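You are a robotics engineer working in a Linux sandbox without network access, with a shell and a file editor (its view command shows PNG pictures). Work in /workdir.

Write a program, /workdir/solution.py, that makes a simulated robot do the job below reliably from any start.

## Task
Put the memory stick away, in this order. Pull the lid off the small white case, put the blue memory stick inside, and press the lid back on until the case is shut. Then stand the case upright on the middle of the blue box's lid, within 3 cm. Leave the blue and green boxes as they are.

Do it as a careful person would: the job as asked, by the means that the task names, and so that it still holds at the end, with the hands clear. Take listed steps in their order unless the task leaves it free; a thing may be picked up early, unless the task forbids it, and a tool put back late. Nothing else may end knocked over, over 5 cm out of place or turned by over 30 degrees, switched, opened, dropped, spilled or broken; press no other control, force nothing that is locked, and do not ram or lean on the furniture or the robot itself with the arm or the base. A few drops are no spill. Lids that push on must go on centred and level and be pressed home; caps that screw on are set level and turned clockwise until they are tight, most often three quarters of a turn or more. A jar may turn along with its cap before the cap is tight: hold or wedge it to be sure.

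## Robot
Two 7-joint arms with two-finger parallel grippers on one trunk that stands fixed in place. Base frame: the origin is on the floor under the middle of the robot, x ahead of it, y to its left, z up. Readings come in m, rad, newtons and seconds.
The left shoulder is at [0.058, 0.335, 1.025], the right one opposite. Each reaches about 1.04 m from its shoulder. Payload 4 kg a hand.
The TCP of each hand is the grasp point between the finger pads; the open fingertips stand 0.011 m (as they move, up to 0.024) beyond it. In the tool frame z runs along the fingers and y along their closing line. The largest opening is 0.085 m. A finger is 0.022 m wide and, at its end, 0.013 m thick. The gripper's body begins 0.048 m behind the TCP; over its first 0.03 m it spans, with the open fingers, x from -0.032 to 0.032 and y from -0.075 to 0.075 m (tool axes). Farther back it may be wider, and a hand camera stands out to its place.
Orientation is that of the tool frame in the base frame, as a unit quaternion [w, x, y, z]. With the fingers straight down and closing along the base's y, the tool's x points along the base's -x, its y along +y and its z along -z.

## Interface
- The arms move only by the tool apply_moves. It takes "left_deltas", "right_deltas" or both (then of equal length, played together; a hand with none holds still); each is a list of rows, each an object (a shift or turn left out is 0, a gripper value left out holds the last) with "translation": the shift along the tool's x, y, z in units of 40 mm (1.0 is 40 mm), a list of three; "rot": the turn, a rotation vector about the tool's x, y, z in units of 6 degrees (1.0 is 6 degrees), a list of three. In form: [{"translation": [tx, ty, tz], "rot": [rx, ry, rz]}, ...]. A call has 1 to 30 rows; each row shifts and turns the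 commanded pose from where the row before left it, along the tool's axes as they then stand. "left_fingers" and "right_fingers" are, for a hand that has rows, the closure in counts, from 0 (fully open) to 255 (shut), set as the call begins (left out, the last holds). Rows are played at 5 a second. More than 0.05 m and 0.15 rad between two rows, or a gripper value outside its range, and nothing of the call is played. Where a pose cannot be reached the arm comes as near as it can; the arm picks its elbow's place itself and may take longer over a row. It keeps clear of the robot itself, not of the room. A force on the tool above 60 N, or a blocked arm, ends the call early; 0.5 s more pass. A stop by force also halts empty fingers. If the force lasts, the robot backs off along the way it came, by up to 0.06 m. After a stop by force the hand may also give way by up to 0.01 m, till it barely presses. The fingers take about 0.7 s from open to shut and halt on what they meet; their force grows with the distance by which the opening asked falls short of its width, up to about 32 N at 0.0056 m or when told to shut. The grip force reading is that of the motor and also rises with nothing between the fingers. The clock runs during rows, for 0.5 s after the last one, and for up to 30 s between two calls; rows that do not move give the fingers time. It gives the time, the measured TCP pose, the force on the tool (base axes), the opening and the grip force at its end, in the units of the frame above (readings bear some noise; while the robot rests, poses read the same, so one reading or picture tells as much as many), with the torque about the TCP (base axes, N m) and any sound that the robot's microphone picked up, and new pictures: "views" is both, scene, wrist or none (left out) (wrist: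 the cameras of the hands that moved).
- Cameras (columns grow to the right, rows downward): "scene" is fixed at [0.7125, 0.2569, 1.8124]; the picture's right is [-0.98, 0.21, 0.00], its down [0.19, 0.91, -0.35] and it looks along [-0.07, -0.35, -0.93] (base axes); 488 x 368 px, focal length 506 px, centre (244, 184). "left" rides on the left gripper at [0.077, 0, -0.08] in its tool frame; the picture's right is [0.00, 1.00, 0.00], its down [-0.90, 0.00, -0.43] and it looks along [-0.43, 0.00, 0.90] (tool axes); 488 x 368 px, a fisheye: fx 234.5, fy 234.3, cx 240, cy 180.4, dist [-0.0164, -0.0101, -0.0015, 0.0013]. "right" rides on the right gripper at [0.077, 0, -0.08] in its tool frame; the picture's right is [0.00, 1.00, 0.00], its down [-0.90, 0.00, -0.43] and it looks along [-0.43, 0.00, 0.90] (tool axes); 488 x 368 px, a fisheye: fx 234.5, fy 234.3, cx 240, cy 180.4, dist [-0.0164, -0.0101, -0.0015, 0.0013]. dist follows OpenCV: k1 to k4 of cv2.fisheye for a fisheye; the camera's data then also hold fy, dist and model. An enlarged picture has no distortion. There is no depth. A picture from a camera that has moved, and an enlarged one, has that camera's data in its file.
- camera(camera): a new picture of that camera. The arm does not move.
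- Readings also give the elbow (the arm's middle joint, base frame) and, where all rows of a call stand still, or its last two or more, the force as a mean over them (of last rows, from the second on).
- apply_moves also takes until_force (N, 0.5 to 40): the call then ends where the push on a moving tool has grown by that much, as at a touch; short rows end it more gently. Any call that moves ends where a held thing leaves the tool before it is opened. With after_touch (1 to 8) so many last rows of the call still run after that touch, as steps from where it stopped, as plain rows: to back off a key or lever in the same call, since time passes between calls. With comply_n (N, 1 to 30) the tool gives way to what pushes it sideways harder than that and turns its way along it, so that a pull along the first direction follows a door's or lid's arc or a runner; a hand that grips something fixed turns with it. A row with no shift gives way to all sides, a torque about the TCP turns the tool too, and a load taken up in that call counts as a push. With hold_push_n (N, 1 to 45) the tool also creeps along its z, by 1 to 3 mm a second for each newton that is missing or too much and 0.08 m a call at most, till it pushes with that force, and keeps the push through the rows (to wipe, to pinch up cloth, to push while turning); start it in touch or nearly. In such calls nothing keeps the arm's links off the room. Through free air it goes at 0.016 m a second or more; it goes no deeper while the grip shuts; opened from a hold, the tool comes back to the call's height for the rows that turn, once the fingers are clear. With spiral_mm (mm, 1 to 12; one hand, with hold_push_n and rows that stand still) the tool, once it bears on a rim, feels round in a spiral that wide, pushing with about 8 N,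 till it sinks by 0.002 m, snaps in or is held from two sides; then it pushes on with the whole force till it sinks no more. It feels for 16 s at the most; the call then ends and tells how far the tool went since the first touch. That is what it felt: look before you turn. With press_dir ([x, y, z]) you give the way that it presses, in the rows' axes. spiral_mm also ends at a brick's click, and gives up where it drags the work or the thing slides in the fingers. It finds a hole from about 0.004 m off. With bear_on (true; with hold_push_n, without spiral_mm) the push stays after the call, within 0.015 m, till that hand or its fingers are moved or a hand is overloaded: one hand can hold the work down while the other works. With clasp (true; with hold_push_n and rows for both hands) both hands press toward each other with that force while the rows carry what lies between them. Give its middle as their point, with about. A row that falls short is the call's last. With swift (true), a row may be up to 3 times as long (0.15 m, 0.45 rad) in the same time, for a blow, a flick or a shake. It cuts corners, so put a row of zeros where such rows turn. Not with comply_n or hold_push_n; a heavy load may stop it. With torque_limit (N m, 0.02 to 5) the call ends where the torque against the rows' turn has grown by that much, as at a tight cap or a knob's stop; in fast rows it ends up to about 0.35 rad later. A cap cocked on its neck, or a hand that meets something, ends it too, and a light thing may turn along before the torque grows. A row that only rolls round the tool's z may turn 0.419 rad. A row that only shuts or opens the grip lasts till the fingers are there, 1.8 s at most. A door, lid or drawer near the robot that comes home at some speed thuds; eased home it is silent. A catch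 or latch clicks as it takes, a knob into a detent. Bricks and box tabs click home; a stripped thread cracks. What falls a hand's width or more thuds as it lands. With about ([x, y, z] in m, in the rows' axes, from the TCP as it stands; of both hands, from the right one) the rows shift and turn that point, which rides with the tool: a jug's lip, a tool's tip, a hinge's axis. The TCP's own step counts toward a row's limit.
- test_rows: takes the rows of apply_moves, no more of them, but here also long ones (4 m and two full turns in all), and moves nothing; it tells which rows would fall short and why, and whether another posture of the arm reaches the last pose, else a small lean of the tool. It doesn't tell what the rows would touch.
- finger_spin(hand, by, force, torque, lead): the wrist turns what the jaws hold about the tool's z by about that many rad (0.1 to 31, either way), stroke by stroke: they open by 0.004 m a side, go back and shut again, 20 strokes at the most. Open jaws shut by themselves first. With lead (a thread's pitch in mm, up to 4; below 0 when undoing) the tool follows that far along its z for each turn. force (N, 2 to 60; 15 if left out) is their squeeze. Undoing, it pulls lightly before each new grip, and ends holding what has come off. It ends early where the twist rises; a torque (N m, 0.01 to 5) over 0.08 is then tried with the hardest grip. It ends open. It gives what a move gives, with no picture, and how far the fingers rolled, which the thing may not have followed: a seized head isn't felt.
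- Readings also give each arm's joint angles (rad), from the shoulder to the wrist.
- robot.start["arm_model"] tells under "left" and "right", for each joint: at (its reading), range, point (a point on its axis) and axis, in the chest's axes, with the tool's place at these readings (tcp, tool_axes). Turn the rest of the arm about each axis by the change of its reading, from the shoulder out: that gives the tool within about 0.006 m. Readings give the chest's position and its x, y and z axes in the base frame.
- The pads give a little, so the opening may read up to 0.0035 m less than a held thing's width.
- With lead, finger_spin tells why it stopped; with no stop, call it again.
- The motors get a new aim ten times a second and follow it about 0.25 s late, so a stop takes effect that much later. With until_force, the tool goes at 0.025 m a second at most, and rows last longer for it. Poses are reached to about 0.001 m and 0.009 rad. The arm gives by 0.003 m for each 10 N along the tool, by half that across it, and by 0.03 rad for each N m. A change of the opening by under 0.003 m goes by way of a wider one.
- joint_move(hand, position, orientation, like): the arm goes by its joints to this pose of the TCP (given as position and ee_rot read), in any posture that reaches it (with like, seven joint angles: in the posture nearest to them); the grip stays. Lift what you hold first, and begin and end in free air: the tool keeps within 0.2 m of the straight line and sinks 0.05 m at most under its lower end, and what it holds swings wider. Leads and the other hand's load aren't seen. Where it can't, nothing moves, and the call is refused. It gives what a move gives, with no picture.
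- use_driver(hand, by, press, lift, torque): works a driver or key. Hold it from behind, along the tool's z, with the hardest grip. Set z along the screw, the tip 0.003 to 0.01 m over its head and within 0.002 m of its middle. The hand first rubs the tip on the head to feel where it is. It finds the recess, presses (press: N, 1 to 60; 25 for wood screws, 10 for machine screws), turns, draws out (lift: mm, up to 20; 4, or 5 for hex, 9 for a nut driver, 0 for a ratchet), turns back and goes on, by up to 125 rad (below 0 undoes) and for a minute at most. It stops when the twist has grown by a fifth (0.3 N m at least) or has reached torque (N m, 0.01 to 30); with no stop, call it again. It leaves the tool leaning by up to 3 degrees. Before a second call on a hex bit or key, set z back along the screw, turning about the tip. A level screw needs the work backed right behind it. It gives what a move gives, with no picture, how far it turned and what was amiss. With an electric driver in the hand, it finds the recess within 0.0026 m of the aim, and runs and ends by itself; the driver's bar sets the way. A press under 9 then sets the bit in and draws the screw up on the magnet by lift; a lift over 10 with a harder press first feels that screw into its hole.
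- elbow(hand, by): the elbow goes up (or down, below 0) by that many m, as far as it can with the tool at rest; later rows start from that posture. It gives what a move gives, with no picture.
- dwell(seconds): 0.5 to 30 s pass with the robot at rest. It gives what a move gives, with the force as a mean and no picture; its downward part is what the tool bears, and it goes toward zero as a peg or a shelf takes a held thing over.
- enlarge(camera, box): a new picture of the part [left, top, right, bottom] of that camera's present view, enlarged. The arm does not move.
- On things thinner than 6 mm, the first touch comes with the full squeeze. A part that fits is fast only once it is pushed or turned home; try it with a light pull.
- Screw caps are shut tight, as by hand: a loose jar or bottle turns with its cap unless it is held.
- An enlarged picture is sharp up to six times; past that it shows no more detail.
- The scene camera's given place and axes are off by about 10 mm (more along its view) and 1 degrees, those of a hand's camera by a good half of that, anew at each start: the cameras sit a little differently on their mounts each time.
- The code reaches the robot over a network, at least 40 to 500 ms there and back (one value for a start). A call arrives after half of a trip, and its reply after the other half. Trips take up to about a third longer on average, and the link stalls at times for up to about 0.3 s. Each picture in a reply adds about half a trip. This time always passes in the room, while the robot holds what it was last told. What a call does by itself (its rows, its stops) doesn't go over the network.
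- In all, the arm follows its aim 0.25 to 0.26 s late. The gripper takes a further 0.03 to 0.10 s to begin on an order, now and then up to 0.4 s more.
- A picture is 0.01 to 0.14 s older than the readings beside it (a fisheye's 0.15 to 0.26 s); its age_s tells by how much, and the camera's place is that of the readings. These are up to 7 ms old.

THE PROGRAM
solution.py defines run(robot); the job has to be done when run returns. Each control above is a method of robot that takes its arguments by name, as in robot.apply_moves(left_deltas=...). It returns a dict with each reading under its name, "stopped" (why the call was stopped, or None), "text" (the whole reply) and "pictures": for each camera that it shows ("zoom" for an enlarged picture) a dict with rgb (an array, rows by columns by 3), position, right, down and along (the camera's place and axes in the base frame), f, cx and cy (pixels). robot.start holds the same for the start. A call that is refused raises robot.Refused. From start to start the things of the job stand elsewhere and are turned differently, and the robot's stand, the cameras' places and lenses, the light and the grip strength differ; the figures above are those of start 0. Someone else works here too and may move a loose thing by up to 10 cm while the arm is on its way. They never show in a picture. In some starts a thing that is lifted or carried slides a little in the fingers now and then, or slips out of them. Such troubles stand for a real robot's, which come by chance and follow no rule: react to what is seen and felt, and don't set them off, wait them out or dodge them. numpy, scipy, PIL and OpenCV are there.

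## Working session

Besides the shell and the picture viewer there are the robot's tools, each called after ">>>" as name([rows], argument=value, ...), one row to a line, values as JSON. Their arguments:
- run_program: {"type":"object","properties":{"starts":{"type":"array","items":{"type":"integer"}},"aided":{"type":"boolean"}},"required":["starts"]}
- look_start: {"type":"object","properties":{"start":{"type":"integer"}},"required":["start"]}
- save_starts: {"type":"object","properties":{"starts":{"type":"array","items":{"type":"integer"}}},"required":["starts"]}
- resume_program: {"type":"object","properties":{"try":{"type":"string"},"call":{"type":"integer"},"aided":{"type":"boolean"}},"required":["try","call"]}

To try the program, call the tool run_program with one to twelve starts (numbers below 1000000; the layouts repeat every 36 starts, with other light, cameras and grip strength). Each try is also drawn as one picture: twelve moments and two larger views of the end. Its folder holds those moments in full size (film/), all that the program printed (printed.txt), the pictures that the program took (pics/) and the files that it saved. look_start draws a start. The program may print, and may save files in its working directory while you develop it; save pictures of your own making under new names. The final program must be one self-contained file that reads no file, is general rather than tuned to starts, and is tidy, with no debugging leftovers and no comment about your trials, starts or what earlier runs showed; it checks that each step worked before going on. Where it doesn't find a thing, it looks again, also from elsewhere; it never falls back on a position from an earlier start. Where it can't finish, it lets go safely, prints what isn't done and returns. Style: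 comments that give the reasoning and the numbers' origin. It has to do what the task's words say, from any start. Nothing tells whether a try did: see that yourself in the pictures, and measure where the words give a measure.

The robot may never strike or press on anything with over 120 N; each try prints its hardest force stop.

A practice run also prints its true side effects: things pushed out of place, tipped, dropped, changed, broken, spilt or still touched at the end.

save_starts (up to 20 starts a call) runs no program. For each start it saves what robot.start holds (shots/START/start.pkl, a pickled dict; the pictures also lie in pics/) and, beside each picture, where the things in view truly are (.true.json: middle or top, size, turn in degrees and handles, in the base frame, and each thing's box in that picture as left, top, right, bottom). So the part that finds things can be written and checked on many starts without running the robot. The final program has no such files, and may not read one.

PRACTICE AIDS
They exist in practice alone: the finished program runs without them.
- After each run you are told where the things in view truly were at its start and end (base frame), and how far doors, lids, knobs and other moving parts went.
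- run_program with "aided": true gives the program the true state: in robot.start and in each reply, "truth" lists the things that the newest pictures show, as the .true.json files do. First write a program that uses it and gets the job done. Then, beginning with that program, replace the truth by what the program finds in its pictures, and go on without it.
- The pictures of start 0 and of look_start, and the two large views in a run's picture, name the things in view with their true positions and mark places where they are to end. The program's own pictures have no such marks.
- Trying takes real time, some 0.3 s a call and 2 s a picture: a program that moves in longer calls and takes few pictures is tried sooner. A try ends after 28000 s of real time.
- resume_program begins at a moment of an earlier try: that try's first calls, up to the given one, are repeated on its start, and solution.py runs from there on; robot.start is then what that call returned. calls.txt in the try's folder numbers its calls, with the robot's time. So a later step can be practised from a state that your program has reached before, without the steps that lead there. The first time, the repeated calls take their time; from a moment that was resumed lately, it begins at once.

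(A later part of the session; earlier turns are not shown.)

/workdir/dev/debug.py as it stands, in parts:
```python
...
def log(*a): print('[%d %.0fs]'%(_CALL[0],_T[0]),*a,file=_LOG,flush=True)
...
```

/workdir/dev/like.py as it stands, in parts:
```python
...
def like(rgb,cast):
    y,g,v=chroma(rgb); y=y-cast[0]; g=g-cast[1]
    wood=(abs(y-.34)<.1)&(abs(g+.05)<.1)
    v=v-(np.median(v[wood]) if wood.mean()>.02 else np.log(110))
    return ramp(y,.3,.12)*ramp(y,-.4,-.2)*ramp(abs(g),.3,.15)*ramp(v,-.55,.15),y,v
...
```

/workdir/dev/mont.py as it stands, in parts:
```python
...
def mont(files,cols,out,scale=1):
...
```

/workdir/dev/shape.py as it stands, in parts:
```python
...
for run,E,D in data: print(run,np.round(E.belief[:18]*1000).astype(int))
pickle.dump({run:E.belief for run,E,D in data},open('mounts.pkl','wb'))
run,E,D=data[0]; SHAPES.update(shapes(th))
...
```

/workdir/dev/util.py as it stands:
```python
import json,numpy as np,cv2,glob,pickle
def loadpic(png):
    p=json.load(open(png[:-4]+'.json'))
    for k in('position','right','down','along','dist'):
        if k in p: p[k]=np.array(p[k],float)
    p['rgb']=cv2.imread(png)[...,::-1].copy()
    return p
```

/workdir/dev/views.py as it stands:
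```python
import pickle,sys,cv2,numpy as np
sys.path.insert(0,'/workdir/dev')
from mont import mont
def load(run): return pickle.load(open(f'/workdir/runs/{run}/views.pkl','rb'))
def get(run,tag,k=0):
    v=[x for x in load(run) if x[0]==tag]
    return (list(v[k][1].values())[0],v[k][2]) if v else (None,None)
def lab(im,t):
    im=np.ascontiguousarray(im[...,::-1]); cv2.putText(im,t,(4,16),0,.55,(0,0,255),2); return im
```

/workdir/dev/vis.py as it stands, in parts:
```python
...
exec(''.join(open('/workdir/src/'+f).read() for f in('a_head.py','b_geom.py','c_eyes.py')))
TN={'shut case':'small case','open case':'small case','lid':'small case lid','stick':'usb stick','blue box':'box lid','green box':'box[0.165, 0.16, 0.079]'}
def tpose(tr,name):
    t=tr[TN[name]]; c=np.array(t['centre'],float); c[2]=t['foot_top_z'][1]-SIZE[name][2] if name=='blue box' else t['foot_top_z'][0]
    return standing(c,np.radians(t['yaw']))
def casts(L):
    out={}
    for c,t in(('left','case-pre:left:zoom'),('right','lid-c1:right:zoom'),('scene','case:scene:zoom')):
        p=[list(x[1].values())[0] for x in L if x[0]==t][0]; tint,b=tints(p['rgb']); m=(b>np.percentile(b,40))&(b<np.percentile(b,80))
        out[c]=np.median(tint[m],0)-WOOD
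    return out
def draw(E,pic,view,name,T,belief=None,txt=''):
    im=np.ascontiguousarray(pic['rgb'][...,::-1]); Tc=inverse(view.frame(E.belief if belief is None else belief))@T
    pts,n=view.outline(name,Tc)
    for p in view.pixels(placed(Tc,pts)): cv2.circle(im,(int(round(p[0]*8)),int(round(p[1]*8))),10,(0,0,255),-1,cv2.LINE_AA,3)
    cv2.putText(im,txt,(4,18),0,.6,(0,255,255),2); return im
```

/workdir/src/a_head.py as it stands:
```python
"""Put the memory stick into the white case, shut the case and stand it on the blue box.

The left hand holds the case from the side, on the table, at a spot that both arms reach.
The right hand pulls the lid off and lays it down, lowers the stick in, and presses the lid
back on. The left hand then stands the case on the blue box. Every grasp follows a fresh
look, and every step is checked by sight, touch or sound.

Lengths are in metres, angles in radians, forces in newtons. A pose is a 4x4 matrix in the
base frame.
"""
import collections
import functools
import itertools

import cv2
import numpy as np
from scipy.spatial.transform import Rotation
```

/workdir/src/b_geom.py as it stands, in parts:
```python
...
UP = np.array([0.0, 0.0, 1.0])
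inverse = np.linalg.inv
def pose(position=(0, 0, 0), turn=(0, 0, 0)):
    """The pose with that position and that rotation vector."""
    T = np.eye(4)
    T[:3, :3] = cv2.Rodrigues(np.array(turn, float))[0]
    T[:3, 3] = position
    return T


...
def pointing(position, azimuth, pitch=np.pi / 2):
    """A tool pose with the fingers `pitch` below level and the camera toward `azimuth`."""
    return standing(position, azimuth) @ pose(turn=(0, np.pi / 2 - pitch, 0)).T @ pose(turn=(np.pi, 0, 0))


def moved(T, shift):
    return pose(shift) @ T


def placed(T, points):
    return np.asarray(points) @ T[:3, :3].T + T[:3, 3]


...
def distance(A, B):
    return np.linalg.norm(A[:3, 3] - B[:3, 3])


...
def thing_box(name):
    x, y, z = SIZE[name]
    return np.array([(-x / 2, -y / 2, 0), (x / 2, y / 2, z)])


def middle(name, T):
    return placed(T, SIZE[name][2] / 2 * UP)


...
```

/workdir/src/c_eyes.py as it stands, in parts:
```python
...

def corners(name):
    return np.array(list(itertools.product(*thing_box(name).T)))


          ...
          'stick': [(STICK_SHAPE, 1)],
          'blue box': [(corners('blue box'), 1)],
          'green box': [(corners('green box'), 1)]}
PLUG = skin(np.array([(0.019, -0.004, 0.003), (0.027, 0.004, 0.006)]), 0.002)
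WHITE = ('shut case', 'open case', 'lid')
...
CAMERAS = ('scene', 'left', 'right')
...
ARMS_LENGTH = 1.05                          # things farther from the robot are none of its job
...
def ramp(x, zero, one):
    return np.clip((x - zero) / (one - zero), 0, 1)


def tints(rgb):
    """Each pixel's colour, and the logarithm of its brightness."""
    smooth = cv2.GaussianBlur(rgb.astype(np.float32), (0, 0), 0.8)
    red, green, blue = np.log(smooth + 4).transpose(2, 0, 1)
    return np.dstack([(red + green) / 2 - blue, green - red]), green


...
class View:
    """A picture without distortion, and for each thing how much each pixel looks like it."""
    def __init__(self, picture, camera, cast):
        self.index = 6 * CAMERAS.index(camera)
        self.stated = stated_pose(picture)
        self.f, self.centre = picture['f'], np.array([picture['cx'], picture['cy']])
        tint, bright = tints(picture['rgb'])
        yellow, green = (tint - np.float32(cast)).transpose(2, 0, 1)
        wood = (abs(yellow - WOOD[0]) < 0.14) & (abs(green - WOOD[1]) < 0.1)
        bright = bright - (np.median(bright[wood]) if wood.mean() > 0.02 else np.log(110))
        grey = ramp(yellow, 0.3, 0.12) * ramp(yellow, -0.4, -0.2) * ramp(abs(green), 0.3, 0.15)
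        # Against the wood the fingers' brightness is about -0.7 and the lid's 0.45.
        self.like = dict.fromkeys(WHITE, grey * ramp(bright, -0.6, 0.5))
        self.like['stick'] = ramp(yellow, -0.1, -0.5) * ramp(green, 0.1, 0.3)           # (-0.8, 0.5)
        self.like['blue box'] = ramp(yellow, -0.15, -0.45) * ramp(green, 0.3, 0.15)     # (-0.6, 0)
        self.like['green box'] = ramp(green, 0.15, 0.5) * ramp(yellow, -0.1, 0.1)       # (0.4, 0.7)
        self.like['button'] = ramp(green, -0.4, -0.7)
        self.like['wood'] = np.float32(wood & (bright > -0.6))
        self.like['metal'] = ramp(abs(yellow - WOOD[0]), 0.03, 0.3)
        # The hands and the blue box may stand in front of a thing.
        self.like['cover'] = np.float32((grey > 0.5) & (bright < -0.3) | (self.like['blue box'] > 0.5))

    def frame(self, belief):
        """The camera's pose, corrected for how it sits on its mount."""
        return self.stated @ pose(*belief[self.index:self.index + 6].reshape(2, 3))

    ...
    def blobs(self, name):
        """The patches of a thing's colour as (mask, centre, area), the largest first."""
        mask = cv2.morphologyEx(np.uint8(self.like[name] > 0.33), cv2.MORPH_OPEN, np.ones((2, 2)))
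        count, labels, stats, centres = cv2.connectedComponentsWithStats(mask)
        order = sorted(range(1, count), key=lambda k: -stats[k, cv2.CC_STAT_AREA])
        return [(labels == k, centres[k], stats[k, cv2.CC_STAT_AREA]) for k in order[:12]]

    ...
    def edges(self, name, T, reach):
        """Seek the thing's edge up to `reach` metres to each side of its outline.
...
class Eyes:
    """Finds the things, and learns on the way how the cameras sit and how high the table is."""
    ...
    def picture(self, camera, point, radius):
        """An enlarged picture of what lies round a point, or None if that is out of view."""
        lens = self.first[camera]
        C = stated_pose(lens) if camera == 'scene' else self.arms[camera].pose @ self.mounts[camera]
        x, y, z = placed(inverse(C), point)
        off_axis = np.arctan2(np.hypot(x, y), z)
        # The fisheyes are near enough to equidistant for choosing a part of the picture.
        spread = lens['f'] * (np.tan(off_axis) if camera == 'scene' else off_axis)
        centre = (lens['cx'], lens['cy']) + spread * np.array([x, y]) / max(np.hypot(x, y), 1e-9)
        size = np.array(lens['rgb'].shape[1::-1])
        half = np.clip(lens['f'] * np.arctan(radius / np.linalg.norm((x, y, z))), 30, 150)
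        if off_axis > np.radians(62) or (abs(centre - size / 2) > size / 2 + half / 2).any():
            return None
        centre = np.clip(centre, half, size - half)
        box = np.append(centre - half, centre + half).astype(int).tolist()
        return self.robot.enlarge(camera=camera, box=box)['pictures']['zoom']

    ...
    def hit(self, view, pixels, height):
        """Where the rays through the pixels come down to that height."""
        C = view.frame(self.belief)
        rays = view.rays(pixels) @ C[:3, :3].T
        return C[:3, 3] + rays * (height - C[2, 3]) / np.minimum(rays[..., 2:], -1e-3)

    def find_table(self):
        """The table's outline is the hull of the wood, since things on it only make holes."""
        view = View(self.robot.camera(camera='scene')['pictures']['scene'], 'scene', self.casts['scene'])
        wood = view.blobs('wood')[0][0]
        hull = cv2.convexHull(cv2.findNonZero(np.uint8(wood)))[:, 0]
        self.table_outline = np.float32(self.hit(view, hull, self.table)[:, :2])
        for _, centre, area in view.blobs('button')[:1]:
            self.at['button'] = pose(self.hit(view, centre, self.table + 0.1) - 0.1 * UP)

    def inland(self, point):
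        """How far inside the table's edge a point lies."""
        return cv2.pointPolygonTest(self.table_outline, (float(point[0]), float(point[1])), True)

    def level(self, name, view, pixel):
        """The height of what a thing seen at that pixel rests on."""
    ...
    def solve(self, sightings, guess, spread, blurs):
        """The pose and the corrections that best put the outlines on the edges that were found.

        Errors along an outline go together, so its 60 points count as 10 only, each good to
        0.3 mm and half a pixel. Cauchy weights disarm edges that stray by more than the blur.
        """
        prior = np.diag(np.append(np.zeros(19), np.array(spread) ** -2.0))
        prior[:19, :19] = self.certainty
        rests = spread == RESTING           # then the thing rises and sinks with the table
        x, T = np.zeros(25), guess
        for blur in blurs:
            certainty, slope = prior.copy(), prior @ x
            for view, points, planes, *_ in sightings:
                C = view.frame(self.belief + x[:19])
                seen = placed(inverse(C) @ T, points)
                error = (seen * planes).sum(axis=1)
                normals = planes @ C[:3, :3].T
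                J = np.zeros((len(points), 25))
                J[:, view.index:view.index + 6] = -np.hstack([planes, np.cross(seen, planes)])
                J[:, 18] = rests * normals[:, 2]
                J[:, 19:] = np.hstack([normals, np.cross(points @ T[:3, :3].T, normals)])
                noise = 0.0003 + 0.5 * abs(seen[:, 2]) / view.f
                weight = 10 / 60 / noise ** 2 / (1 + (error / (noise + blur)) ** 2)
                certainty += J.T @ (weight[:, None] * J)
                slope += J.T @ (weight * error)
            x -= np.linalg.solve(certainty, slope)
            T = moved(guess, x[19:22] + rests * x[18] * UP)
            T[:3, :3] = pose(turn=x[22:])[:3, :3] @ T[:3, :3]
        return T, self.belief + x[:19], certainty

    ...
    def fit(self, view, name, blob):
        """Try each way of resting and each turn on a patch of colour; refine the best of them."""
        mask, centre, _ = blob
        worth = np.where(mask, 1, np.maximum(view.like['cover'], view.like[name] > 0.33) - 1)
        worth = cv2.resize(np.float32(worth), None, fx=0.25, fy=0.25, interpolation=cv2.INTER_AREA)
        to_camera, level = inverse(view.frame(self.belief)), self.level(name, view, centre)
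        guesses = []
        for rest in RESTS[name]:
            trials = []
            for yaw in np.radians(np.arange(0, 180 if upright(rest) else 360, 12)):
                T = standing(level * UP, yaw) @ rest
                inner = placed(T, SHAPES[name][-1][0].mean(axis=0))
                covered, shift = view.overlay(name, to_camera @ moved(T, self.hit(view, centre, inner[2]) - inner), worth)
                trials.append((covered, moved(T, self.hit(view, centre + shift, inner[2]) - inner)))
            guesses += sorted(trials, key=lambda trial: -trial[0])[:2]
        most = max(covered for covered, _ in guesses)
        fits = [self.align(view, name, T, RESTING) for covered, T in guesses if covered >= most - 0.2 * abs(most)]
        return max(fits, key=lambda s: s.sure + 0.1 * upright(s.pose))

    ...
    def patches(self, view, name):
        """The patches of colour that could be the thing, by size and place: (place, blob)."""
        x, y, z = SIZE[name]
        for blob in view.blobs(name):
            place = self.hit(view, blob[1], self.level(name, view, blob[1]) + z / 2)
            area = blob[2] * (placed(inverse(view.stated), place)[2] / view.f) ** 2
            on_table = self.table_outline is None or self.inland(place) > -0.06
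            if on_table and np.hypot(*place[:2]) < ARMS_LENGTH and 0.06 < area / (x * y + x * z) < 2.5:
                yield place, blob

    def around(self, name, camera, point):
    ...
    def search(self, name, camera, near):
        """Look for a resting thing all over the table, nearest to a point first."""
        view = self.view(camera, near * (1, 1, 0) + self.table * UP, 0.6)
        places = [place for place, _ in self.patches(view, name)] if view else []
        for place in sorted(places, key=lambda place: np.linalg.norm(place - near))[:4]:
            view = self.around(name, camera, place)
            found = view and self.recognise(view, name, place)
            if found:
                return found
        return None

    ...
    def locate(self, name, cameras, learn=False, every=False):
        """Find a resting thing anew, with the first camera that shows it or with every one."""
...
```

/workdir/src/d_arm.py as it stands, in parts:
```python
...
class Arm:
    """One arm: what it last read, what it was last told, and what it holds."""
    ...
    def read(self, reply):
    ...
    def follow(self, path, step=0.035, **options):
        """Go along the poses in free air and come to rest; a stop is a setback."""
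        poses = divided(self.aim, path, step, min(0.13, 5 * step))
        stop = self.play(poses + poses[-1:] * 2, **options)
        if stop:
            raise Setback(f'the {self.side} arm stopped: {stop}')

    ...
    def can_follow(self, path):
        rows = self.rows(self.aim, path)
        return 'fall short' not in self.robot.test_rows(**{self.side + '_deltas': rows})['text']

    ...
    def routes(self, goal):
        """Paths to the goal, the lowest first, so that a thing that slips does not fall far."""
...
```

View /workdir/dev/m1.png

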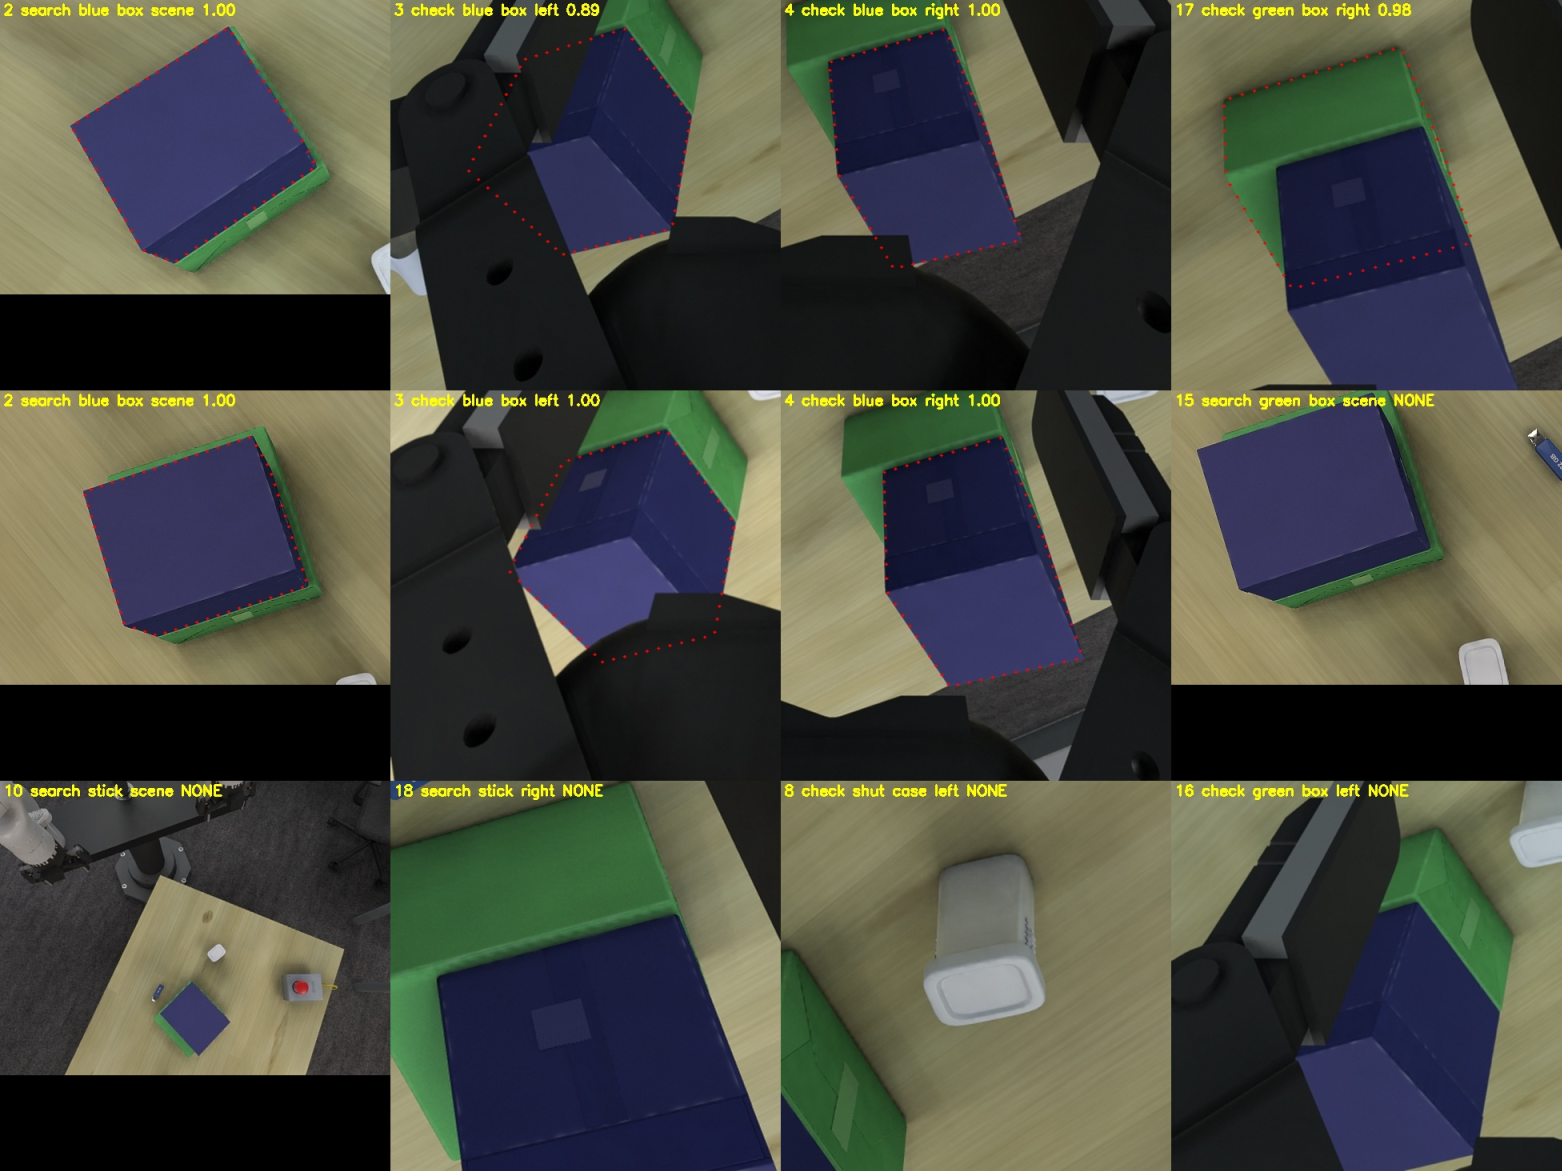

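```bash
cd /workdir/dev; cat >> vis.py <<'E'
def restore(f):
    pic,cam,cast,b,C,at,out=pickle.load(open('/workdir/runs/'+f,'rb')); E=Eyes.__new__(Eyes); E.belief,E.certainty,E.at,E.table_outline=b,C,at,out
    return E,View(pic,cam,cast),pic
E
cat > t3.py <<'E'
from vis import *
E,v,pic=restore('012_start5/v008.pkl')
print(E.belief*1000)
ims=[]
for place,blob in E.patches(v,'shut case'):
    print(place,blob[1:])
    for n in WHITE:
        s=E.fit(v,n,blob); print(n,s.sure,s.pose[:3,3],s.pose[2,2]); ims.append(draw(E,pic,v,n,s.pose,txt=n))
E,v,pic=restore('012_start17/v010.pkl')
print([(b[1],b[2]) for b in v.blobs('stick')],[p for p,b in E.patches(v,'stick')],v.f)
ims.append(cv2.cvtColor(np.uint8(255*v.like['stick']),8))
t,b=tints(pic['rgb']); t=t-pickle.load(open('/workdir/runs/012_start17/v010.pkl','rb'))[2]; print(np.round(t[265:270,192:202].transpose(2,0,1),2))
mont(ims,4,'m1.png',.7)
E
python t3.py
```

```text
[-2.46173328e+00  3.04500966e+00 -1.83439462e+01 -9.16974954e+00
 -4.07704568e+00  1.69449182e+01  6.95240370e-03  6.35488145e-01
  4.01034228e+00  2.86635203e-01 -6.58870016e-01 -2.03757824e+00
 -1.00437378e+00 -1.74536599e+00  1.03721845e-01  6.70457021e+00
  1.33973741e+00 -5.90483633e+00  7.93515441e+02]
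[0.70513278 0.15868727 0.83101544] (array([257.16331691, 212.12689094]), np.int32(23335))
shut case 0.5795454545454546 [0.69462046 0.15928811 0.79155759] 0.9999999999999669
open case 0.3717948717948718 [0.6989971  0.15834075 0.79422926] 0.9999999999998643
lid 0.4666666666666667 [0.76638982 0.16105769 0.79348109] 0.9999999999999902
[(array([202., 258.]), np.int32(7)), (array([197. , 267.5]), np.int32(6))] [] 375.9
[[[ 0.07 -0.14 -0.36 -0.45 -0.43 -0.41 -0.39 -0.29 -0.07  0.14]
  [-0.03 -0.26 -0.43 -0.49 -0.49 -0.47 -0.39 -0.19  0.05  0.22]
  [-0.1  -0.32 -0.43 -0.46 -0.47 -0.43 -0.3  -0.06  0.15  0.28]
  [-0.11 -0.31 -0.39 -0.41 -0.41 -0.34 -0.16  0.07  0.23  0.32]
  [-0.07 -0.25 -0.33 -0.35 -0.32 -0.22 -0.02  0.17  0.29  0.35]]

 [[ 0.    0.07  0.15  0.18  0.17  0.17  0.16  0.12  0.04 -0.01]
  [ 0.03  0.11  0.18  0.2   0.2   0.2   0.17  0.09  0.01 -0.02]
  [ 0.05  0.13  0.18  0.19  0.2   0.19  0.14  0.05 -0.01 -0.03]
  [ 0.05  0.12  0.16  0.17  0.18  0.15  0.09  0.02 -0.02 -0.04]
  [ 0.04  0.1   0.13  0.15  0.14  0.1   0.04 -0.01 -0.04 -0.05]]]
```

View /workdir/dev/m1.png

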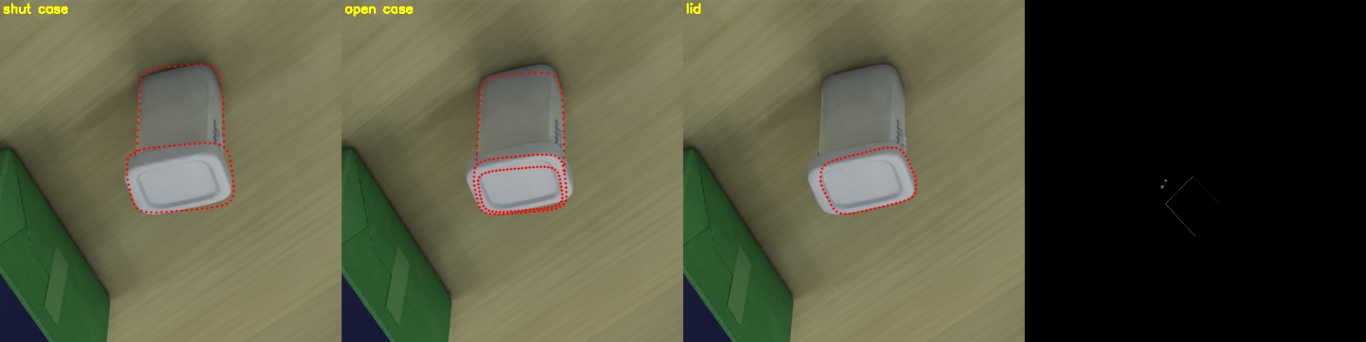

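```bash
cd /workdir/dev; ls ../runs/012_start0/pics | head -12; cat > t4.py <<'E'
from vis import *
from util import loadpic
import json
M=pickle.load(open('mounts.pkl','rb'))
from scipy.optimize import least_squares
items=[]
for st in(0,1,4,15,17,19):
    L=load('010_start%d'%st); cs=casts(L); tr=L[-1][2]; tr0=L[0][2]; b=M['010_start%d'%st]
    T=tpose(tr0,'blue box'); T[2,3]=.864
    for f in sorted(glob.glob('/workdir/runs/012_start%d/pics/*zoom*.png'%st))[:8]:
        p=loadpic(f); cam='scene' if p['position'][2]>1.5 else 'left' if p['position'][1]>.04 else 'right'
        v=View(p,cam,cs[cam]); Tc=inverse(v.frame(b))@T; pts,pl,sure=v.edges('blue box',Tc,.006)
        if sure>.6 and len(pts)>25 and v.like['blue box'].mean()>.05:
            e=(placed(Tc,pts)*pl).sum(1); items.append((Tc,pts,pl,cam))
            t,_=tints(p['rgb']); t=t-cs[cam]; m=cv2.erode(np.uint8(v.like['blue box']>.5),np.ones((9,9)))>0
            if cam!='left': print(st,cam,'%.2f'%sure,'box tint',np.round(np.percentile(t[m],[2,50,98],axis=0).T,2).tolist())
    for tag in('stick:scene:zoom','stick-far:right:zoom','stick-pre:right:zoom'):
        p,_=get('010_start%d'%st,tag)
        if p is None: continue
        cam=tag.split(':')[1]; v=View(p,cam,cs[cam]); t,_=tints(p['rgb']); t=t-cs[cam]; m=cv2.erode(np.uint8((v.like['stick']>.2)),np.ones((7,7)))>0
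        if m.sum()>10: print('   stick',tag,np.round(np.percentile(t[m],[2,50,98],axis=0).T,2).tolist())
def res(x):
    out=[]
    for Tc,pts,pl,cam in items:
        s=pts[:,2:]/.112; q=pts*np.hstack([1+(x[0]*(1-s)+x[2]*s)/122,1+(x[1]*(1-s)+x[3]*s)/152,1+0*s])+np.hstack([0*s,0*s,(x[4]*(1-s)+x[5]*s)/1000])
        out.append((placed(Tc,q)*pl).sum(1)*1000)
    return np.concatenate(out+[x*.3])
r=least_squares(res,np.zeros(6),loss='cauchy'); print(np.round(r.x,1),np.median(abs(res(r.x*0))),np.median(abs(res(r.x))))
E
python t4.py
```

```text
000_left.json
000_left.png
000_right.json
000_right.png
000_scene.json
000_scene.png
001_zoom.json
001_zoom.png
002_zoom.json
002_zoom.png
003_zoom.json
003_zoom.png
0 scene 0.83 box tint [[-0.63, -0.51, -0.49], [-0.03, -0.02, 0.06]]
0 scene 1.00 box tint [[-0.62, -0.51, -0.49], [-0.03, -0.02, 0.07]]
0 right 0.98 box tint [[-0.79, -0.61, -0.5], [-0.04, 0.03, 0.11]]
0 scene 0.89 box tint [[-0.62, -0.51, -0.49], [-0.03, -0.02, 0.06]]
   stick stick:scene:zoom [[-0.68, -0.62, -0.47], [0.2, 0.31, 0.37]]
   stick stick-far:right:zoom [[-0.67, -0.61, -0.57], [0.26, 0.31, 0.4]]
1 scene 0.98 box tint [[-0.6, -0.51, -0.49], [-0.04, -0.02, 0.05]]
1 scene 1.00 box tint [[-0.6, -0.51, -0.5], [-0.03, -0.02, 0.06]]
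1 right 0.95 box tint [[-0.75, -0.53, -0.48], [-0.03, 0.01, 0.09]]
1 scene 0.98 box tint [[-0.6, -0.51, -0.49], [-0.03, -0.02, 0.05]]
   stick stick:scene:zoom [[-0.68, -0.61, -0.48], [0.21, 0.29, 0.36]]
   stick stick-far:right:zoom [[-0.67, -0.63, -0.51], [0.2, 0.31, 0.36]]
   stick stick-pre:right:zoom [[-0.66, -0.53, -0.46], [0.16, 0.23, 0.33]]
4 scene 0.93 box tint [[-0.7, -0.52, -0.5], [-0.03, -0.02, 0.08]]
4 scene 0.98 box tint [[-0.7, -0.52, -0.51], [-0.03, -0.02, 0.08]]
4 right 0.98 box tint [[-0.78, -0.54, -0.48], [-0.04, -0.0, 0.09]]
4 scene 0.97 box tint [[-0.69, -0.52, -0.5], [-0.03, -0.02, 0.08]]
   stick stick:scene:zoom [[-0.69, -0.62, -0.44], [0.17, 0.29, 0.37]]
   stick stick-far:right:zoom [[-0.71, -0.61, -0.51], [0.21, 0.28, 0.39]]
   stick stick-pre:right:zoom [[-0.77, -0.64, -0.47], [0.18, 0.3, 0.44]]
15 scene 0.98 box tint [[-0.62, -0.52, -0.5], [-0.03, -0.02, 0.04]]
15 scene 1.00 box tint [[-0.61, -0.52, -0.5], [-0.03, -0.02, 0.05]]
15 right 0.92 box tint [[-0.78, -0.53, -0.51], [-0.03, 0.0, 0.12]]
15 scene 1.00 box tint [[-0.61, -0.51, -0.5], [-0.03, -0.02, 0.04]]
   stick stick:scene:zoom [[-0.66, -0.6, -0.44], [0.18, 0.31, 0.36]]
   stick stick-far:right:zoom [[-0.72, -0.67, -0.48], [0.21, 0.36, 0.44]]
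17 scene 0.98 box tint [[-0.53, -0.52, -0.51], [-0.03, -0.02, -0.0]]
17 right 0.97 box tint [[-0.76, -0.68, -0.5], [-0.03, 0.05, 0.11]]
   stick stick:scene:zoom [[-0.65, -0.6, -0.46], [0.19, 0.31, 0.35]]
   stick stick-far:right:zoom [[-0.7, -0.63, -0.48], [0.2, 0.35, 0.45]]
19 scene 1.00 box tint [[-0.52, -0.51, -0.5], [-0.03, -0.01, -0.0]]
19 right 0.88 box tint [[-0.75, -0.64, -0.47], [-0.02, 0.07, 0.14]]
   stick stick:scene:zoom [[-0.67, -0.59, -0.44], [0.18, 0.29, 0.37]]
   stick stick-far:right:zoom [[-0.66, -0.6, -0.43], [0.18, 0.32, 0.43]]
[-3.4 -2.  -1.3 -1.4  1.1 -0.6] 0.9677867213267466 0.45065781611267064
```

```bash
cd /workdir; python - <<'E'
s=open('src/c_eyes.py').read()
def rep(a,b):
    global s
    assert s.count(a)==1,a
    s=s.replace(a,b)
rep("""        self.like['stick'] = ramp(yellow, -0.1, -0.5) * ramp(green, 0.1, 0.3)           # (-0.8, 0.5)
        self.like['blue box'] = ramp(yellow, -0.15, -0.45) * ramp(green, 0.3, 0.15)     # (-0.6, 0)
        self.like['green box'] = ramp(green, 0.15, 0.5) * ramp(yellow, -0.1, 0.1)       # (0.4, 0.7)
""","""        # The stick's colour is about (-0.6, 0.3), the blue box's (-0.6, 0), the green's (0.4, 0.7).
        blue, hue = ramp(yellow, -0.1, -0.45), green / np.maximum(-yellow, 0.1)
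        self.like['stick'] = blue * ramp(hue, 0.2, 0.35) * ramp(hue, 1.3, 0.8)
        self.like['blue box'] = blue * ramp(hue, 0.35, 0.2)
        self.like['green box'] = ramp(green, 0.15, 0.5) * ramp(yellow, -0.1, 0.1)
""")
rep("""def corners(name):
    return np.array(list(itertools.product(*thing_box(name).T)))
""","""def corners(box):
    return np.array(list(itertools.product(*box.T)))
""")
rep("""          'blue box': [(corners('blue box'), 1)],
          'green box': [(corners('green box'), 1)]}""","""          'blue box': [(corners(thing_box('blue box') + [[0.0009], [-0.0007]]), 1)],    # blunt edges
          'green box': [(corners(thing_box('green box') + [[0.0009], [-0.0007]]), 1)]}""")
rep("""        Errors along an outline go together, so its 60 points count as 10 only, each good to
        0.3 mm and half a pixel. Cauchy weights disarm edges that stray by more than the blur.
""","""        An edge is good to 0.3 mm and half a pixel. Errors along an outline go together, so
        its 60 points count as 10 only, and all of it may look swollen or shrunk by that much.
        Cauchy weights disarm edges that stray by more than the blur.
""")
rep("""                noise = 0.0003 + 0.5 * abs(seen[:, 2]) / view.f
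                weight = 10 / 60 / noise ** 2 / (1 + (error / (noise + blur)) ** 2)
                certainty += J.T @ (weight[:, None] * J)
                slope += J.T @ (weight * error)
""","""                noise = 0.0003 + 0.5 * distance(C, T) / view.f
                weight = 10 / 60 / noise ** 2 / (1 + (error / (noise + blur)) ** 2)
                W = np.diag(weight) - np.outer(weight, weight) / (weight.sum() + noise ** -2)
                certainty += J.T @ W @ J
                slope += J.T @ W @ error
""")
rep("30, 150)","30, size[1] / 2)")
rep("self.table * UP, 0.6)","self.table * UP, 0.4)")
rep("""        for _, centre, area in view.blobs('button')[:1]:
            self.at['button'] = pose(self.hit(view, centre, self.table + 0.1) - 0.1 * UP)
""","""
    def find_button(self):
        \"\"\"The red stop button, 0.1 m above the table, is only something to keep clear of.\"\"\"
        for camera in CAMERAS:
            view = self.view(camera, middle('blue box', self.at['blue box']), 0.6)
            for _, centre, area in view.blobs('button') if view else []:
                place = self.hit(view, centre, self.table + 0.1) - 0.1 * UP
                if np.hypot(*place[:2]) < ARMS_LENGTH and area * (distance(view.stated, pose(place)) / view.f) ** 2 > 0.02 ** 2:
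                    self.at['button'] = pose(place)
                    return
""")
rep("""        for blob in view.blobs(name):
            place = self.hit(view, blob[1], self.level(name, view, blob[1]) + z / 2)
            area = blob[2] * (placed(inverse(view.stated), place)[2] / view.f) ** 2
            on_table = self.table_outline is None or self.inland(place) > -0.06
            if on_table and np.hypot(*place[:2]) < ARMS_LENGTH and 0.06 < area / (x * y + x * z) < 2.5:
                yield place, blob
""","""        ground = np.maximum.reduce([view.like[kind] for kind in ('wood', 'blue box', 'green box')])
        for mask, centre, area in view.blobs(name):
            place = self.hit(view, centre, self.level(name, view, centre) + z / 2)
            area *= (placed(inverse(view.stated), place)[2] / view.f) ** 2
            if np.hypot(*place[:2]) < ARMS_LENGTH and 0.06 < area / (x * y + x * z) < 2.5:
                border = cv2.dilate(np.uint8(mask), np.ones((15, 15))) > mask
                if ground[border].mean() > 0.1:
                    yield place, (mask, centre)
""")
rep("mask, centre, _ = blob","mask, centre = blob")
rep("stats[k, cv2.CC_STAT_AREA]) for k in order[:12]]","float(stats[k, cv2.CC_STAT_AREA])) for k in order[:25]]")
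open('src/c_eyes.py','w').write(s)
E
cat > dev/e6.py <<'E'
def run(robot):
    A={s:Arm(robot,s) for s in('left','right')}; L=A['left']
    E=Eyes(robot,A)
    E.locate('blue box',CAMERAS,True,True); E.find_table(); E.find_button()
    for n in('shut case','stick','green box'): E.locate(n,CAMERAS,n=='shut case',True)
    log('button',np.round(E.at['button'][:3,3]-E.at['shut case'][:3,3],3) if 'button' in E.at else None)
    def go(T):
        for path in L.routes(T):
            if L.can_follow(path): return L.follow(path)
        log('no route')
    p=middle('shut case',E.at['shut case']); az=np.radians(-73)
    T=pointing((0,0,0),az+np.radians(50),np.radians(50)); T=moved(T,p-placed(T@E.mounts['left'],(0,0,.24)))
    go(T); E.locate('shut case',('left','scene'),True,True)
    p=E.at['shut case'][:3,3]
    go(moved(pointing(p+.046*UP,az,np.radians(17))@pose((0,0,-.085)),.1*UP)); L.follow([moved(L.aim,-.1*UP)]); E.locate('shut case',('left','scene'),True,True)
    log('sd',np.round(np.sqrt(np.diag(np.linalg.inv(E.certainty)))*1000,1))
E
cat src/a_head.py src/b_geom.py src/c_eyes.py src/d_arm.py dev/e6.py dev/debug.py > solution.py; python -c "import solution"; rm -f log.txt
```

```text
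(no output)
```

>>> run_program(starts=[0,1,4,5,7,12,17,19], aided=true)

```text
start 0: the program ran to its end; ended at 30 s after 33 calls; force stops 0; side effects: none; picture: runs/013_start0/film.png
truly, at the start (base frame, m): small case middle [0.71, 0.156, 0.82], turned 107.0 degrees; usb stick middle [0.625, 0.15, 0.789], turned 134.0 degrees; box lid middle [0.86, 0.022, 0.963], turned 113.0 degrees; small case lid middle [0.71, 0.156, 0.855], turned 107.0 degrees
truly, at the end (base frame, m): small case middle [0.71, 0.156, 0.82], turned 107.0 degrees; usb stick middle [0.625, 0.15, 0.789], turned 134.0 degrees; box lid middle [0.86, 0.022, 0.963], turned 113.0 degrees; small case lid middle [0.71, 0.156, 0.855], turned 107.0 degrees; stop button middle [0.91, 0.355, 0.884], slid to 0.0 (shut 0.0, open 0.006); stop button box middle [0.923, 0.389, 0.827], turned 69.0 degrees; box middle [0.86, 0.022, 0.912], turned 113.0 degrees; box middle [0.865, 0.002, 0.824], turned 113.0 degrees
truly, parts that move: stop button slides from 0 (shut) to 6 (open) mm: 0 at the start, 0 to 0 on the way, 0 at the end

start 1: the program ran to its end; ended at 19 s after 31 calls; force stops 0; side effects: none; picture: runs/013_start1/film.png
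truly, at the start (base frame, m): small case middle [0.675, 0.121, 0.82], turned 107.0 degrees; usb stick middle [0.484, 0.066, 0.789], turned 139.0 degrees; box lid middle [0.824, -0.014, 0.963], turned 112.0 degrees; small case lid middle [0.675, 0.121, 0.855], turned 107.0 degrees
truly, at the end (base frame, m): small case middle [0.675, 0.121, 0.82], turned 107.0 degrees; usb stick middle [0.484, 0.066, 0.789], turned 139.0 degrees; box lid middle [0.824, -0.014, 0.963], turned 112.0 degrees; small case lid middle [0.675, 0.121, 0.855], turned 107.0 degrees; stop button middle [0.875, 0.32, 0.884], slid to 0.0 (shut 0.0, open 0.006); stop button box middle [0.887, 0.353, 0.827], turned 69.0 degrees; box middle [0.824, -0.014, 0.912], turned 112.0 degrees; box middle [0.829, -0.034, 0.824], turned 112.0 degrees
truly, parts that move: stop button slides from 0 (shut) to 6 (open) mm: 0 at the start, 0 to 0 on the way, 0 at the end

start 4: the program ran to its end; ended at 27 s after 35 calls; force stops 0; side effects: none; picture: runs/013_start4/film.png
truly, at the start (base frame, m): small case middle [0.675, 0.121, 0.82], turned 107.0 degrees; usb stick middle [0.453, -0.049, 0.789], turned 78.0 degrees; box lid middle [0.824, -0.014, 0.963], turned 113.0 degrees
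truly, at the end (base frame, m): small case middle [0.675, 0.121, 0.82], turned 107.0 degrees; usb stick middle [0.453, -0.049, 0.789], turned 78.0 degrees; box lid middle [0.824, -0.014, 0.963], turned 113.0 degrees; small case lid middle [0.675, 0.121, 0.855], turned 107.0 degrees; stop button middle [0.875, 0.32, 0.884], slid to 0.0 (shut 0.0, open 0.006); stop button box middle [0.887, 0.353, 0.827], turned 69.0 degrees; box middle [0.824, -0.014, 0.912], turned 113.0 degrees; box middle [0.829, -0.034, 0.824], turned 113.0 degrees
truly, parts that move: stop button slides from 0 (shut) to 6 (open) mm: 0 at the start, 0 to 0 on the way, 0 at the end

start 5: the program ran to its end; ended at 48 s after 76 calls; force stops 0; side effects: none; picture: runs/013_start5/film.png
truly, at the start (base frame, m): small case middle [0.71, 0.156, 0.82], turned 107.0 degrees; usb stick middle [0.554, -0.059, 0.789], turned -144.0 degrees; box lid middle [0.86, 0.022, 0.963], turned 112.0 degrees
truly, at the end (base frame, m): small case middle [0.71, 0.156, 0.82], turned 107.0 degrees; usb stick middle [0.554, -0.059, 0.789], turned -144.0 degrees; box lid middle [0.86, 0.022, 0.963], turned 112.0 degrees; small case lid middle [0.71, 0.156, 0.855], turned 107.0 degrees; box middle [0.86, 0.022, 0.912], turned 112.0 degrees; box middle [0.865, 0.002, 0.824], turned 112.0 degrees; stop button middle [0.91, 0.355, 0.884], slid to 0.0 (shut 0.0, open 0.006); stop button box middle [0.923, 0.389, 0.827], turned 69.0 degrees
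truly, parts that move: stop button slides from 0 (shut) to 6 (open) mm: 0 at the start, 0 to 0 on the way, 0 at the end

start 7: the program ran to its end; ended at 33 s after 30 calls; force stops 0; side effects: none; picture: runs/013_start7/film.png
truly, at the start (base frame, m): small case middle [0.675, 0.121, 0.82], turned 107.0 degrees; usb stick middle [0.628, -0.098, 0.789], turned -46.0 degrees; box lid middle [0.824, -0.014, 0.963], turned 112.0 degrees; small case lid middle [0.675, 0.121, 0.855], turned 107.0 degrees
truly, at the end (base frame, m): small case middle [0.675, 0.121, 0.82], turned 107.0 degrees; usb stick middle [0.628, -0.098, 0.789], turned -46.0 degrees; box lid middle [0.824, -0.014, 0.963], turned 112.0 degrees; small case lid middle [0.675, 0.121, 0.855], turned 107.0 degrees; stop button middle [0.875, 0.32, 0.884], slid to 0.0 (shut 0.0, open 0.006); stop button box middle [0.887, 0.353, 0.827], turned 69.0 degrees; box middle [0.824, -0.014, 0.912], turned 112.0 degrees; box middle [0.829, -0.034, 0.824], turned 112.0 degrees
truly, parts that move: stop button slides from 0 (shut) to 6 (open) mm: 0 at the start, 0 to 0 on the way, 0 at the end

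start 12: the program ran to its end; ended at 20 s after 33 calls; force stops 0; side effects: none; picture: runs/013_start12/film.png
truly, at the start (base frame, m): small case middle [0.675, 0.121, 0.82], turned 107.0 degrees; usb stick middle [0.638, 0.021, 0.789], turned -66.0 degrees; box lid middle [0.824, -0.014, 0.963], turned 112.0 degrees; small case lid middle [0.675, 0.121, 0.855], turned 107.0 degrees
truly, at the end (base frame, m): small case middle [0.675, 0.121, 0.82], turned 107.0 degrees; usb stick middle [0.638, 0.021, 0.789], turned -66.0 degrees; box lid middle [0.824, -0.014, 0.963], turned 112.0 degrees; small case lid middle [0.675, 0.121, 0.855], turned 107.0 degrees; stop button middle [0.875, 0.32, 0.884], slid to 0.0 (shut 0.0, open 0.006); stop button box middle [0.887, 0.353, 0.827], turned 69.0 degrees; box middle [0.824, -0.014, 0.912], turned 112.0 degrees; box middle [0.829, -0.034, 0.824], turned 112.0 degrees
truly, parts that move: stop button slides from 0 (shut) to 6 (open) mm: 0 at the start, 0 to 0 on the way, 0 at the end

start 17: the program ran to its end; ended at 17 s after 31 calls; force stops 0; side effects: none; picture: runs/013_start17/film.png
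truly, at the start (base frame, m): small case middle [0.71, 0.085, 0.82], turned 107.0 degrees; usb stick middle [0.754, -0.144, 0.789], turned -51.0 degrees; box lid middle [0.86, -0.049, 0.963], turned 112.0 degrees; small case lid middle [0.71, 0.085, 0.855], turned 107.0 degrees
truly, at the end (base frame, m): small case middle [0.71, 0.085, 0.82], turned 107.0 degrees; usb stick middle [0.754, -0.144, 0.789], turned -51.0 degrees; box lid middle [0.86, -0.049, 0.963], turned 112.0 degrees; small case lid middle [0.71, 0.085, 0.855], turned 107.0 degrees; stop button middle [0.91, 0.284, 0.884], slid to 0.0 (shut 0.0, open 0.006); stop button box middle [0.923, 0.318, 0.827], turned 69.0 degrees; box middle [0.86, -0.049, 0.912], turned 112.0 degrees; box middle [0.865, -0.069, 0.824], turned 112.0 degrees
truly, parts that move: stop button slides from 0 (shut) to 6 (open) mm: 0 at the start, 0 to 0 on the way, 0 at the end

start 19: the program ran to its end; ended at 29 s after 30 calls; force stops 0; side effects: none; picture: runs/013_start19/film.png
truly, at the start (base frame, m): small case middle [0.746, 0.121, 0.82], turned 107.0 degrees; usb stick middle [0.574, 0.092, 0.789], turned 98.0 degrees; box lid middle [0.895, -0.014, 0.963], turned 112.0 degrees
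truly, at the end (base frame, m): small case middle [0.746, 0.121, 0.82], turned 107.0 degrees; usb stick middle [0.574, 0.092, 0.789], turned 98.0 degrees; box lid middle [0.895, -0.014, 0.963], turned 112.0 degrees; small case lid middle [0.746, 0.121, 0.855], turned 107.0 degrees; stop button middle [0.945, 0.32, 0.884], slid to 0.0 (shut 0.0, open 0.006); stop button box middle [0.958, 0.353, 0.827], turned 69.0 degrees; box middle [0.895, -0.014, 0.912], turned 112.0 degrees; box middle [0.9, -0.034, 0.824], turned 112.0 degrees
truly, parts that move: stop button slides from 0 (shut) to 6 (open) mm: 0 at the start, 0 to 0 on the way, 0 at the end
```

```bash
cd /workdir/runs; for d in 013_start*; do echo == $d; grep -E "MERGE|NONE|button|cpu|Error|route" $d/log.txt | sed -e 's/.*MERGE//' -e 's/\[[^]]*\] z0.* ERR/ERR/' -e 's/(true tilt 0)//' -e 's/\(table [0-9.]*\).*/\1/' -e 's/^\[[0-9]* [0-9]*s\] *//' | tr '\n' '|' | cut -c1-720; echo; done; tail -3 013_start0/log.txt
```

```text
== 013_start0
 blue box 3 ERR [ 2.7 -1.4 -7.8] -0.5  table 0.7715|check shut case right v11 NONE| shut case 2 ERR [  9.8   0.  -11.4] -0.6  table 0.7728| stick 3 ERR [  6.5  -1.8 -11.6] 0.1  |check green box left v18 NONE| green box 2 [0.875 0.   ] z0.773 yaw 112 tilt 0 |button [ 0.216  0.206 -0.   ]| shut case 2 ERR [ 4.7 -1.9 -7.8] -0.6  table 0.7743|check shut case left v22 NONE|search shut case left v24 NONE| shut case 1 ERR [ 4.7 -2.  -7.8] -0.5  table 0.7743|cpu 5|

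== 013_start1
 blue box 3 ERR [ 4.9 -5.6  0.2] 0.1  table 0.7830|check shut case right v11 NONE| shut case 2 ERR [ 4.4 -4.  -0.2] -0.4  table 0.7842| stick 3 ERR [ 3.6 -3.2  0.3] -0.4  |check green box left v18 NONE| green box 2 [ 0.834 -0.039] z0.785 yaw 112 tilt 0 |button [ 0.232  0.207 -0.   ]| shut case 2 ERR [ 1.3 -0.5 -0.2] -0.3  table 0.7842| shut case 2 ERR [1.6 0.2 1.3] -0.1  table 0.7830|cpu 5|

== 013_start12
check blue box left v3 NONE| blue box 2 ERR [  3.6   9.7 -10.1] 0.9  table 0.7657|check shut case right v10 NONE| shut case 2 ERR [  0.5   8.5 -10.3] 0.3  table 0.7692| stick 3 ERR [  8.1   8.1 -15. ] 0.2  |search green box scene v16 NONE|search green box left v19 NONE| green box 1 [ 0.839 -0.023] z0.771 yaw 113 tilt 0 |button [ 0.205  0.208 -0.005]| shut case 2 ERR [  1.9  -0.1 -10.8] -0.2  table 0.7725| shut case 2 ERR [ 0.6 -0.3 -4. ] 0.2  table 0.7771|cpu 6|

== 013_start17
 blue box 3 ERR [ 5.5  4.4 -3.1] 1.0  table 0.7799|check shut case right v10 NONE| shut case 2 ERR [ 3.6  3.6 -4. ] 0.5  table 0.7801| stick 3 ERR [ 5.9  2.5 -4.2] 0.4  |search green box scene v15 NONE|search green box left v17 NONE| green box 1 [ 0.871 -0.066] z0.781 yaw 112 tilt 0 |button [ 0.201  0.203 -0.   ]| shut case 2 ERR [ 3.6  1.1 -1.7] 0.2  table 0.7812| shut case 2 ERR [2.7 1.5 2.3] 0.6  table 0.7827|cpu 3|

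== 013_start19
check blue box left v3 NONE| blue box 2 ERR [ 8.1 11.2 -1.7] 0.9  table 0.7924|check shut case right v10 NONE| shut case 2 ERR [6.1 5.2 1.2] 0.2  table 0.7895| stick 3 ERR [-1.5  3.7  4.7] 0.3  |check green box left v17 NONE| green box 2 [ 0.897 -0.027] z0.791 yaw 22 tilt 0 |button [0.2   0.204 0.004]| shut case 2 ERR [0.7 1.2 3.7] 0.4  table 0.7889| shut case 2 ERR [0.9 0.8 2.7] 0.1  table 0.7887|cpu 6|

== 013_start4
 blue box 3 ERR [ 3.5 -6.  -8.9] -0.2  table 0.7695|check shut case left v10 NONE|check shut case right v11 NONE| shut case 1 ERR [  1.5  -8.  -14.5] 0.3  table 0.7698| stick 3 ERR [  1.  -10.1 -14. ] -0.2  | green box 3 [ 0.836 -0.041] z0.772 yaw 113 tilt 0 |button [ 0.217  0.211 -0.   ]|check shut case left v20 NONE|search shut case left v22 NONE| shut case 1 ERR [  1.8  -8.3 -14.1] 0.3  table 0.7699|check shut case left v24 NONE|search shut case left v26 NONE| shut case 1 ERR [  1.9  -8.6 -14.2] 0.3  table 0.7699|cpu 6|

== 013_start5
 blue box 3 ERR [ 2.1 -3.9 -8.5] 0.6  table 0.7902|check shut case right v10 NONE| shut case 2 ERR [-12.1   1.3   1.2] 0.2  table 0.7876| stick 3 ERR [-18.9   1.6   2.8] -0.2  | green box 3 [0.853 0.004] z0.788 yaw 113 tilt 0 |button [0.208 0.184 0.002]|check shut case left v19 NONE|check shut case scene v23 NONE| shut case 1 ERR [241.6 200.4 -13. ] -30.3  table 0.7880|no route|check shut case left v24 NONE|search shut case left v26 NONE|check shut case scene v27 NONE| shut case 1 ERR [-12.2   1.4   3.9] 0.5  table 0.7882|cpu 8|

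== 013_start7
 blue box 3 ERR [ 7.5 -5.1 -5.6] 0.4  table 0.7812| shut case 3 ERR [ 3.6 -4.4 -5.3] -0.1  table 0.7792| stick 3 ERR [ 1.2 -4.4 -5.1] -0.4  | green box 3 [ 0.83  -0.037] z0.780 yaw 112 tilt 0 |button [ 0.204  0.201 -0.   ]| shut case 2 ERR [ 2.5  0.3 -6.5] -0.1  table 0.7779| shut case 2 ERR [ 0.7  0.3 -0.4] -0.1  table 0.7830|cpu 4|

[33 27s] sd [5.9 5.9 6.9 6.3 6.5 6.4 2.1 1.8 5.8 4.6 4.8 5.6 3.1 3.3 6.3 5.6 5.4 6.
 5.6]
[33 27s] cpu 5
```

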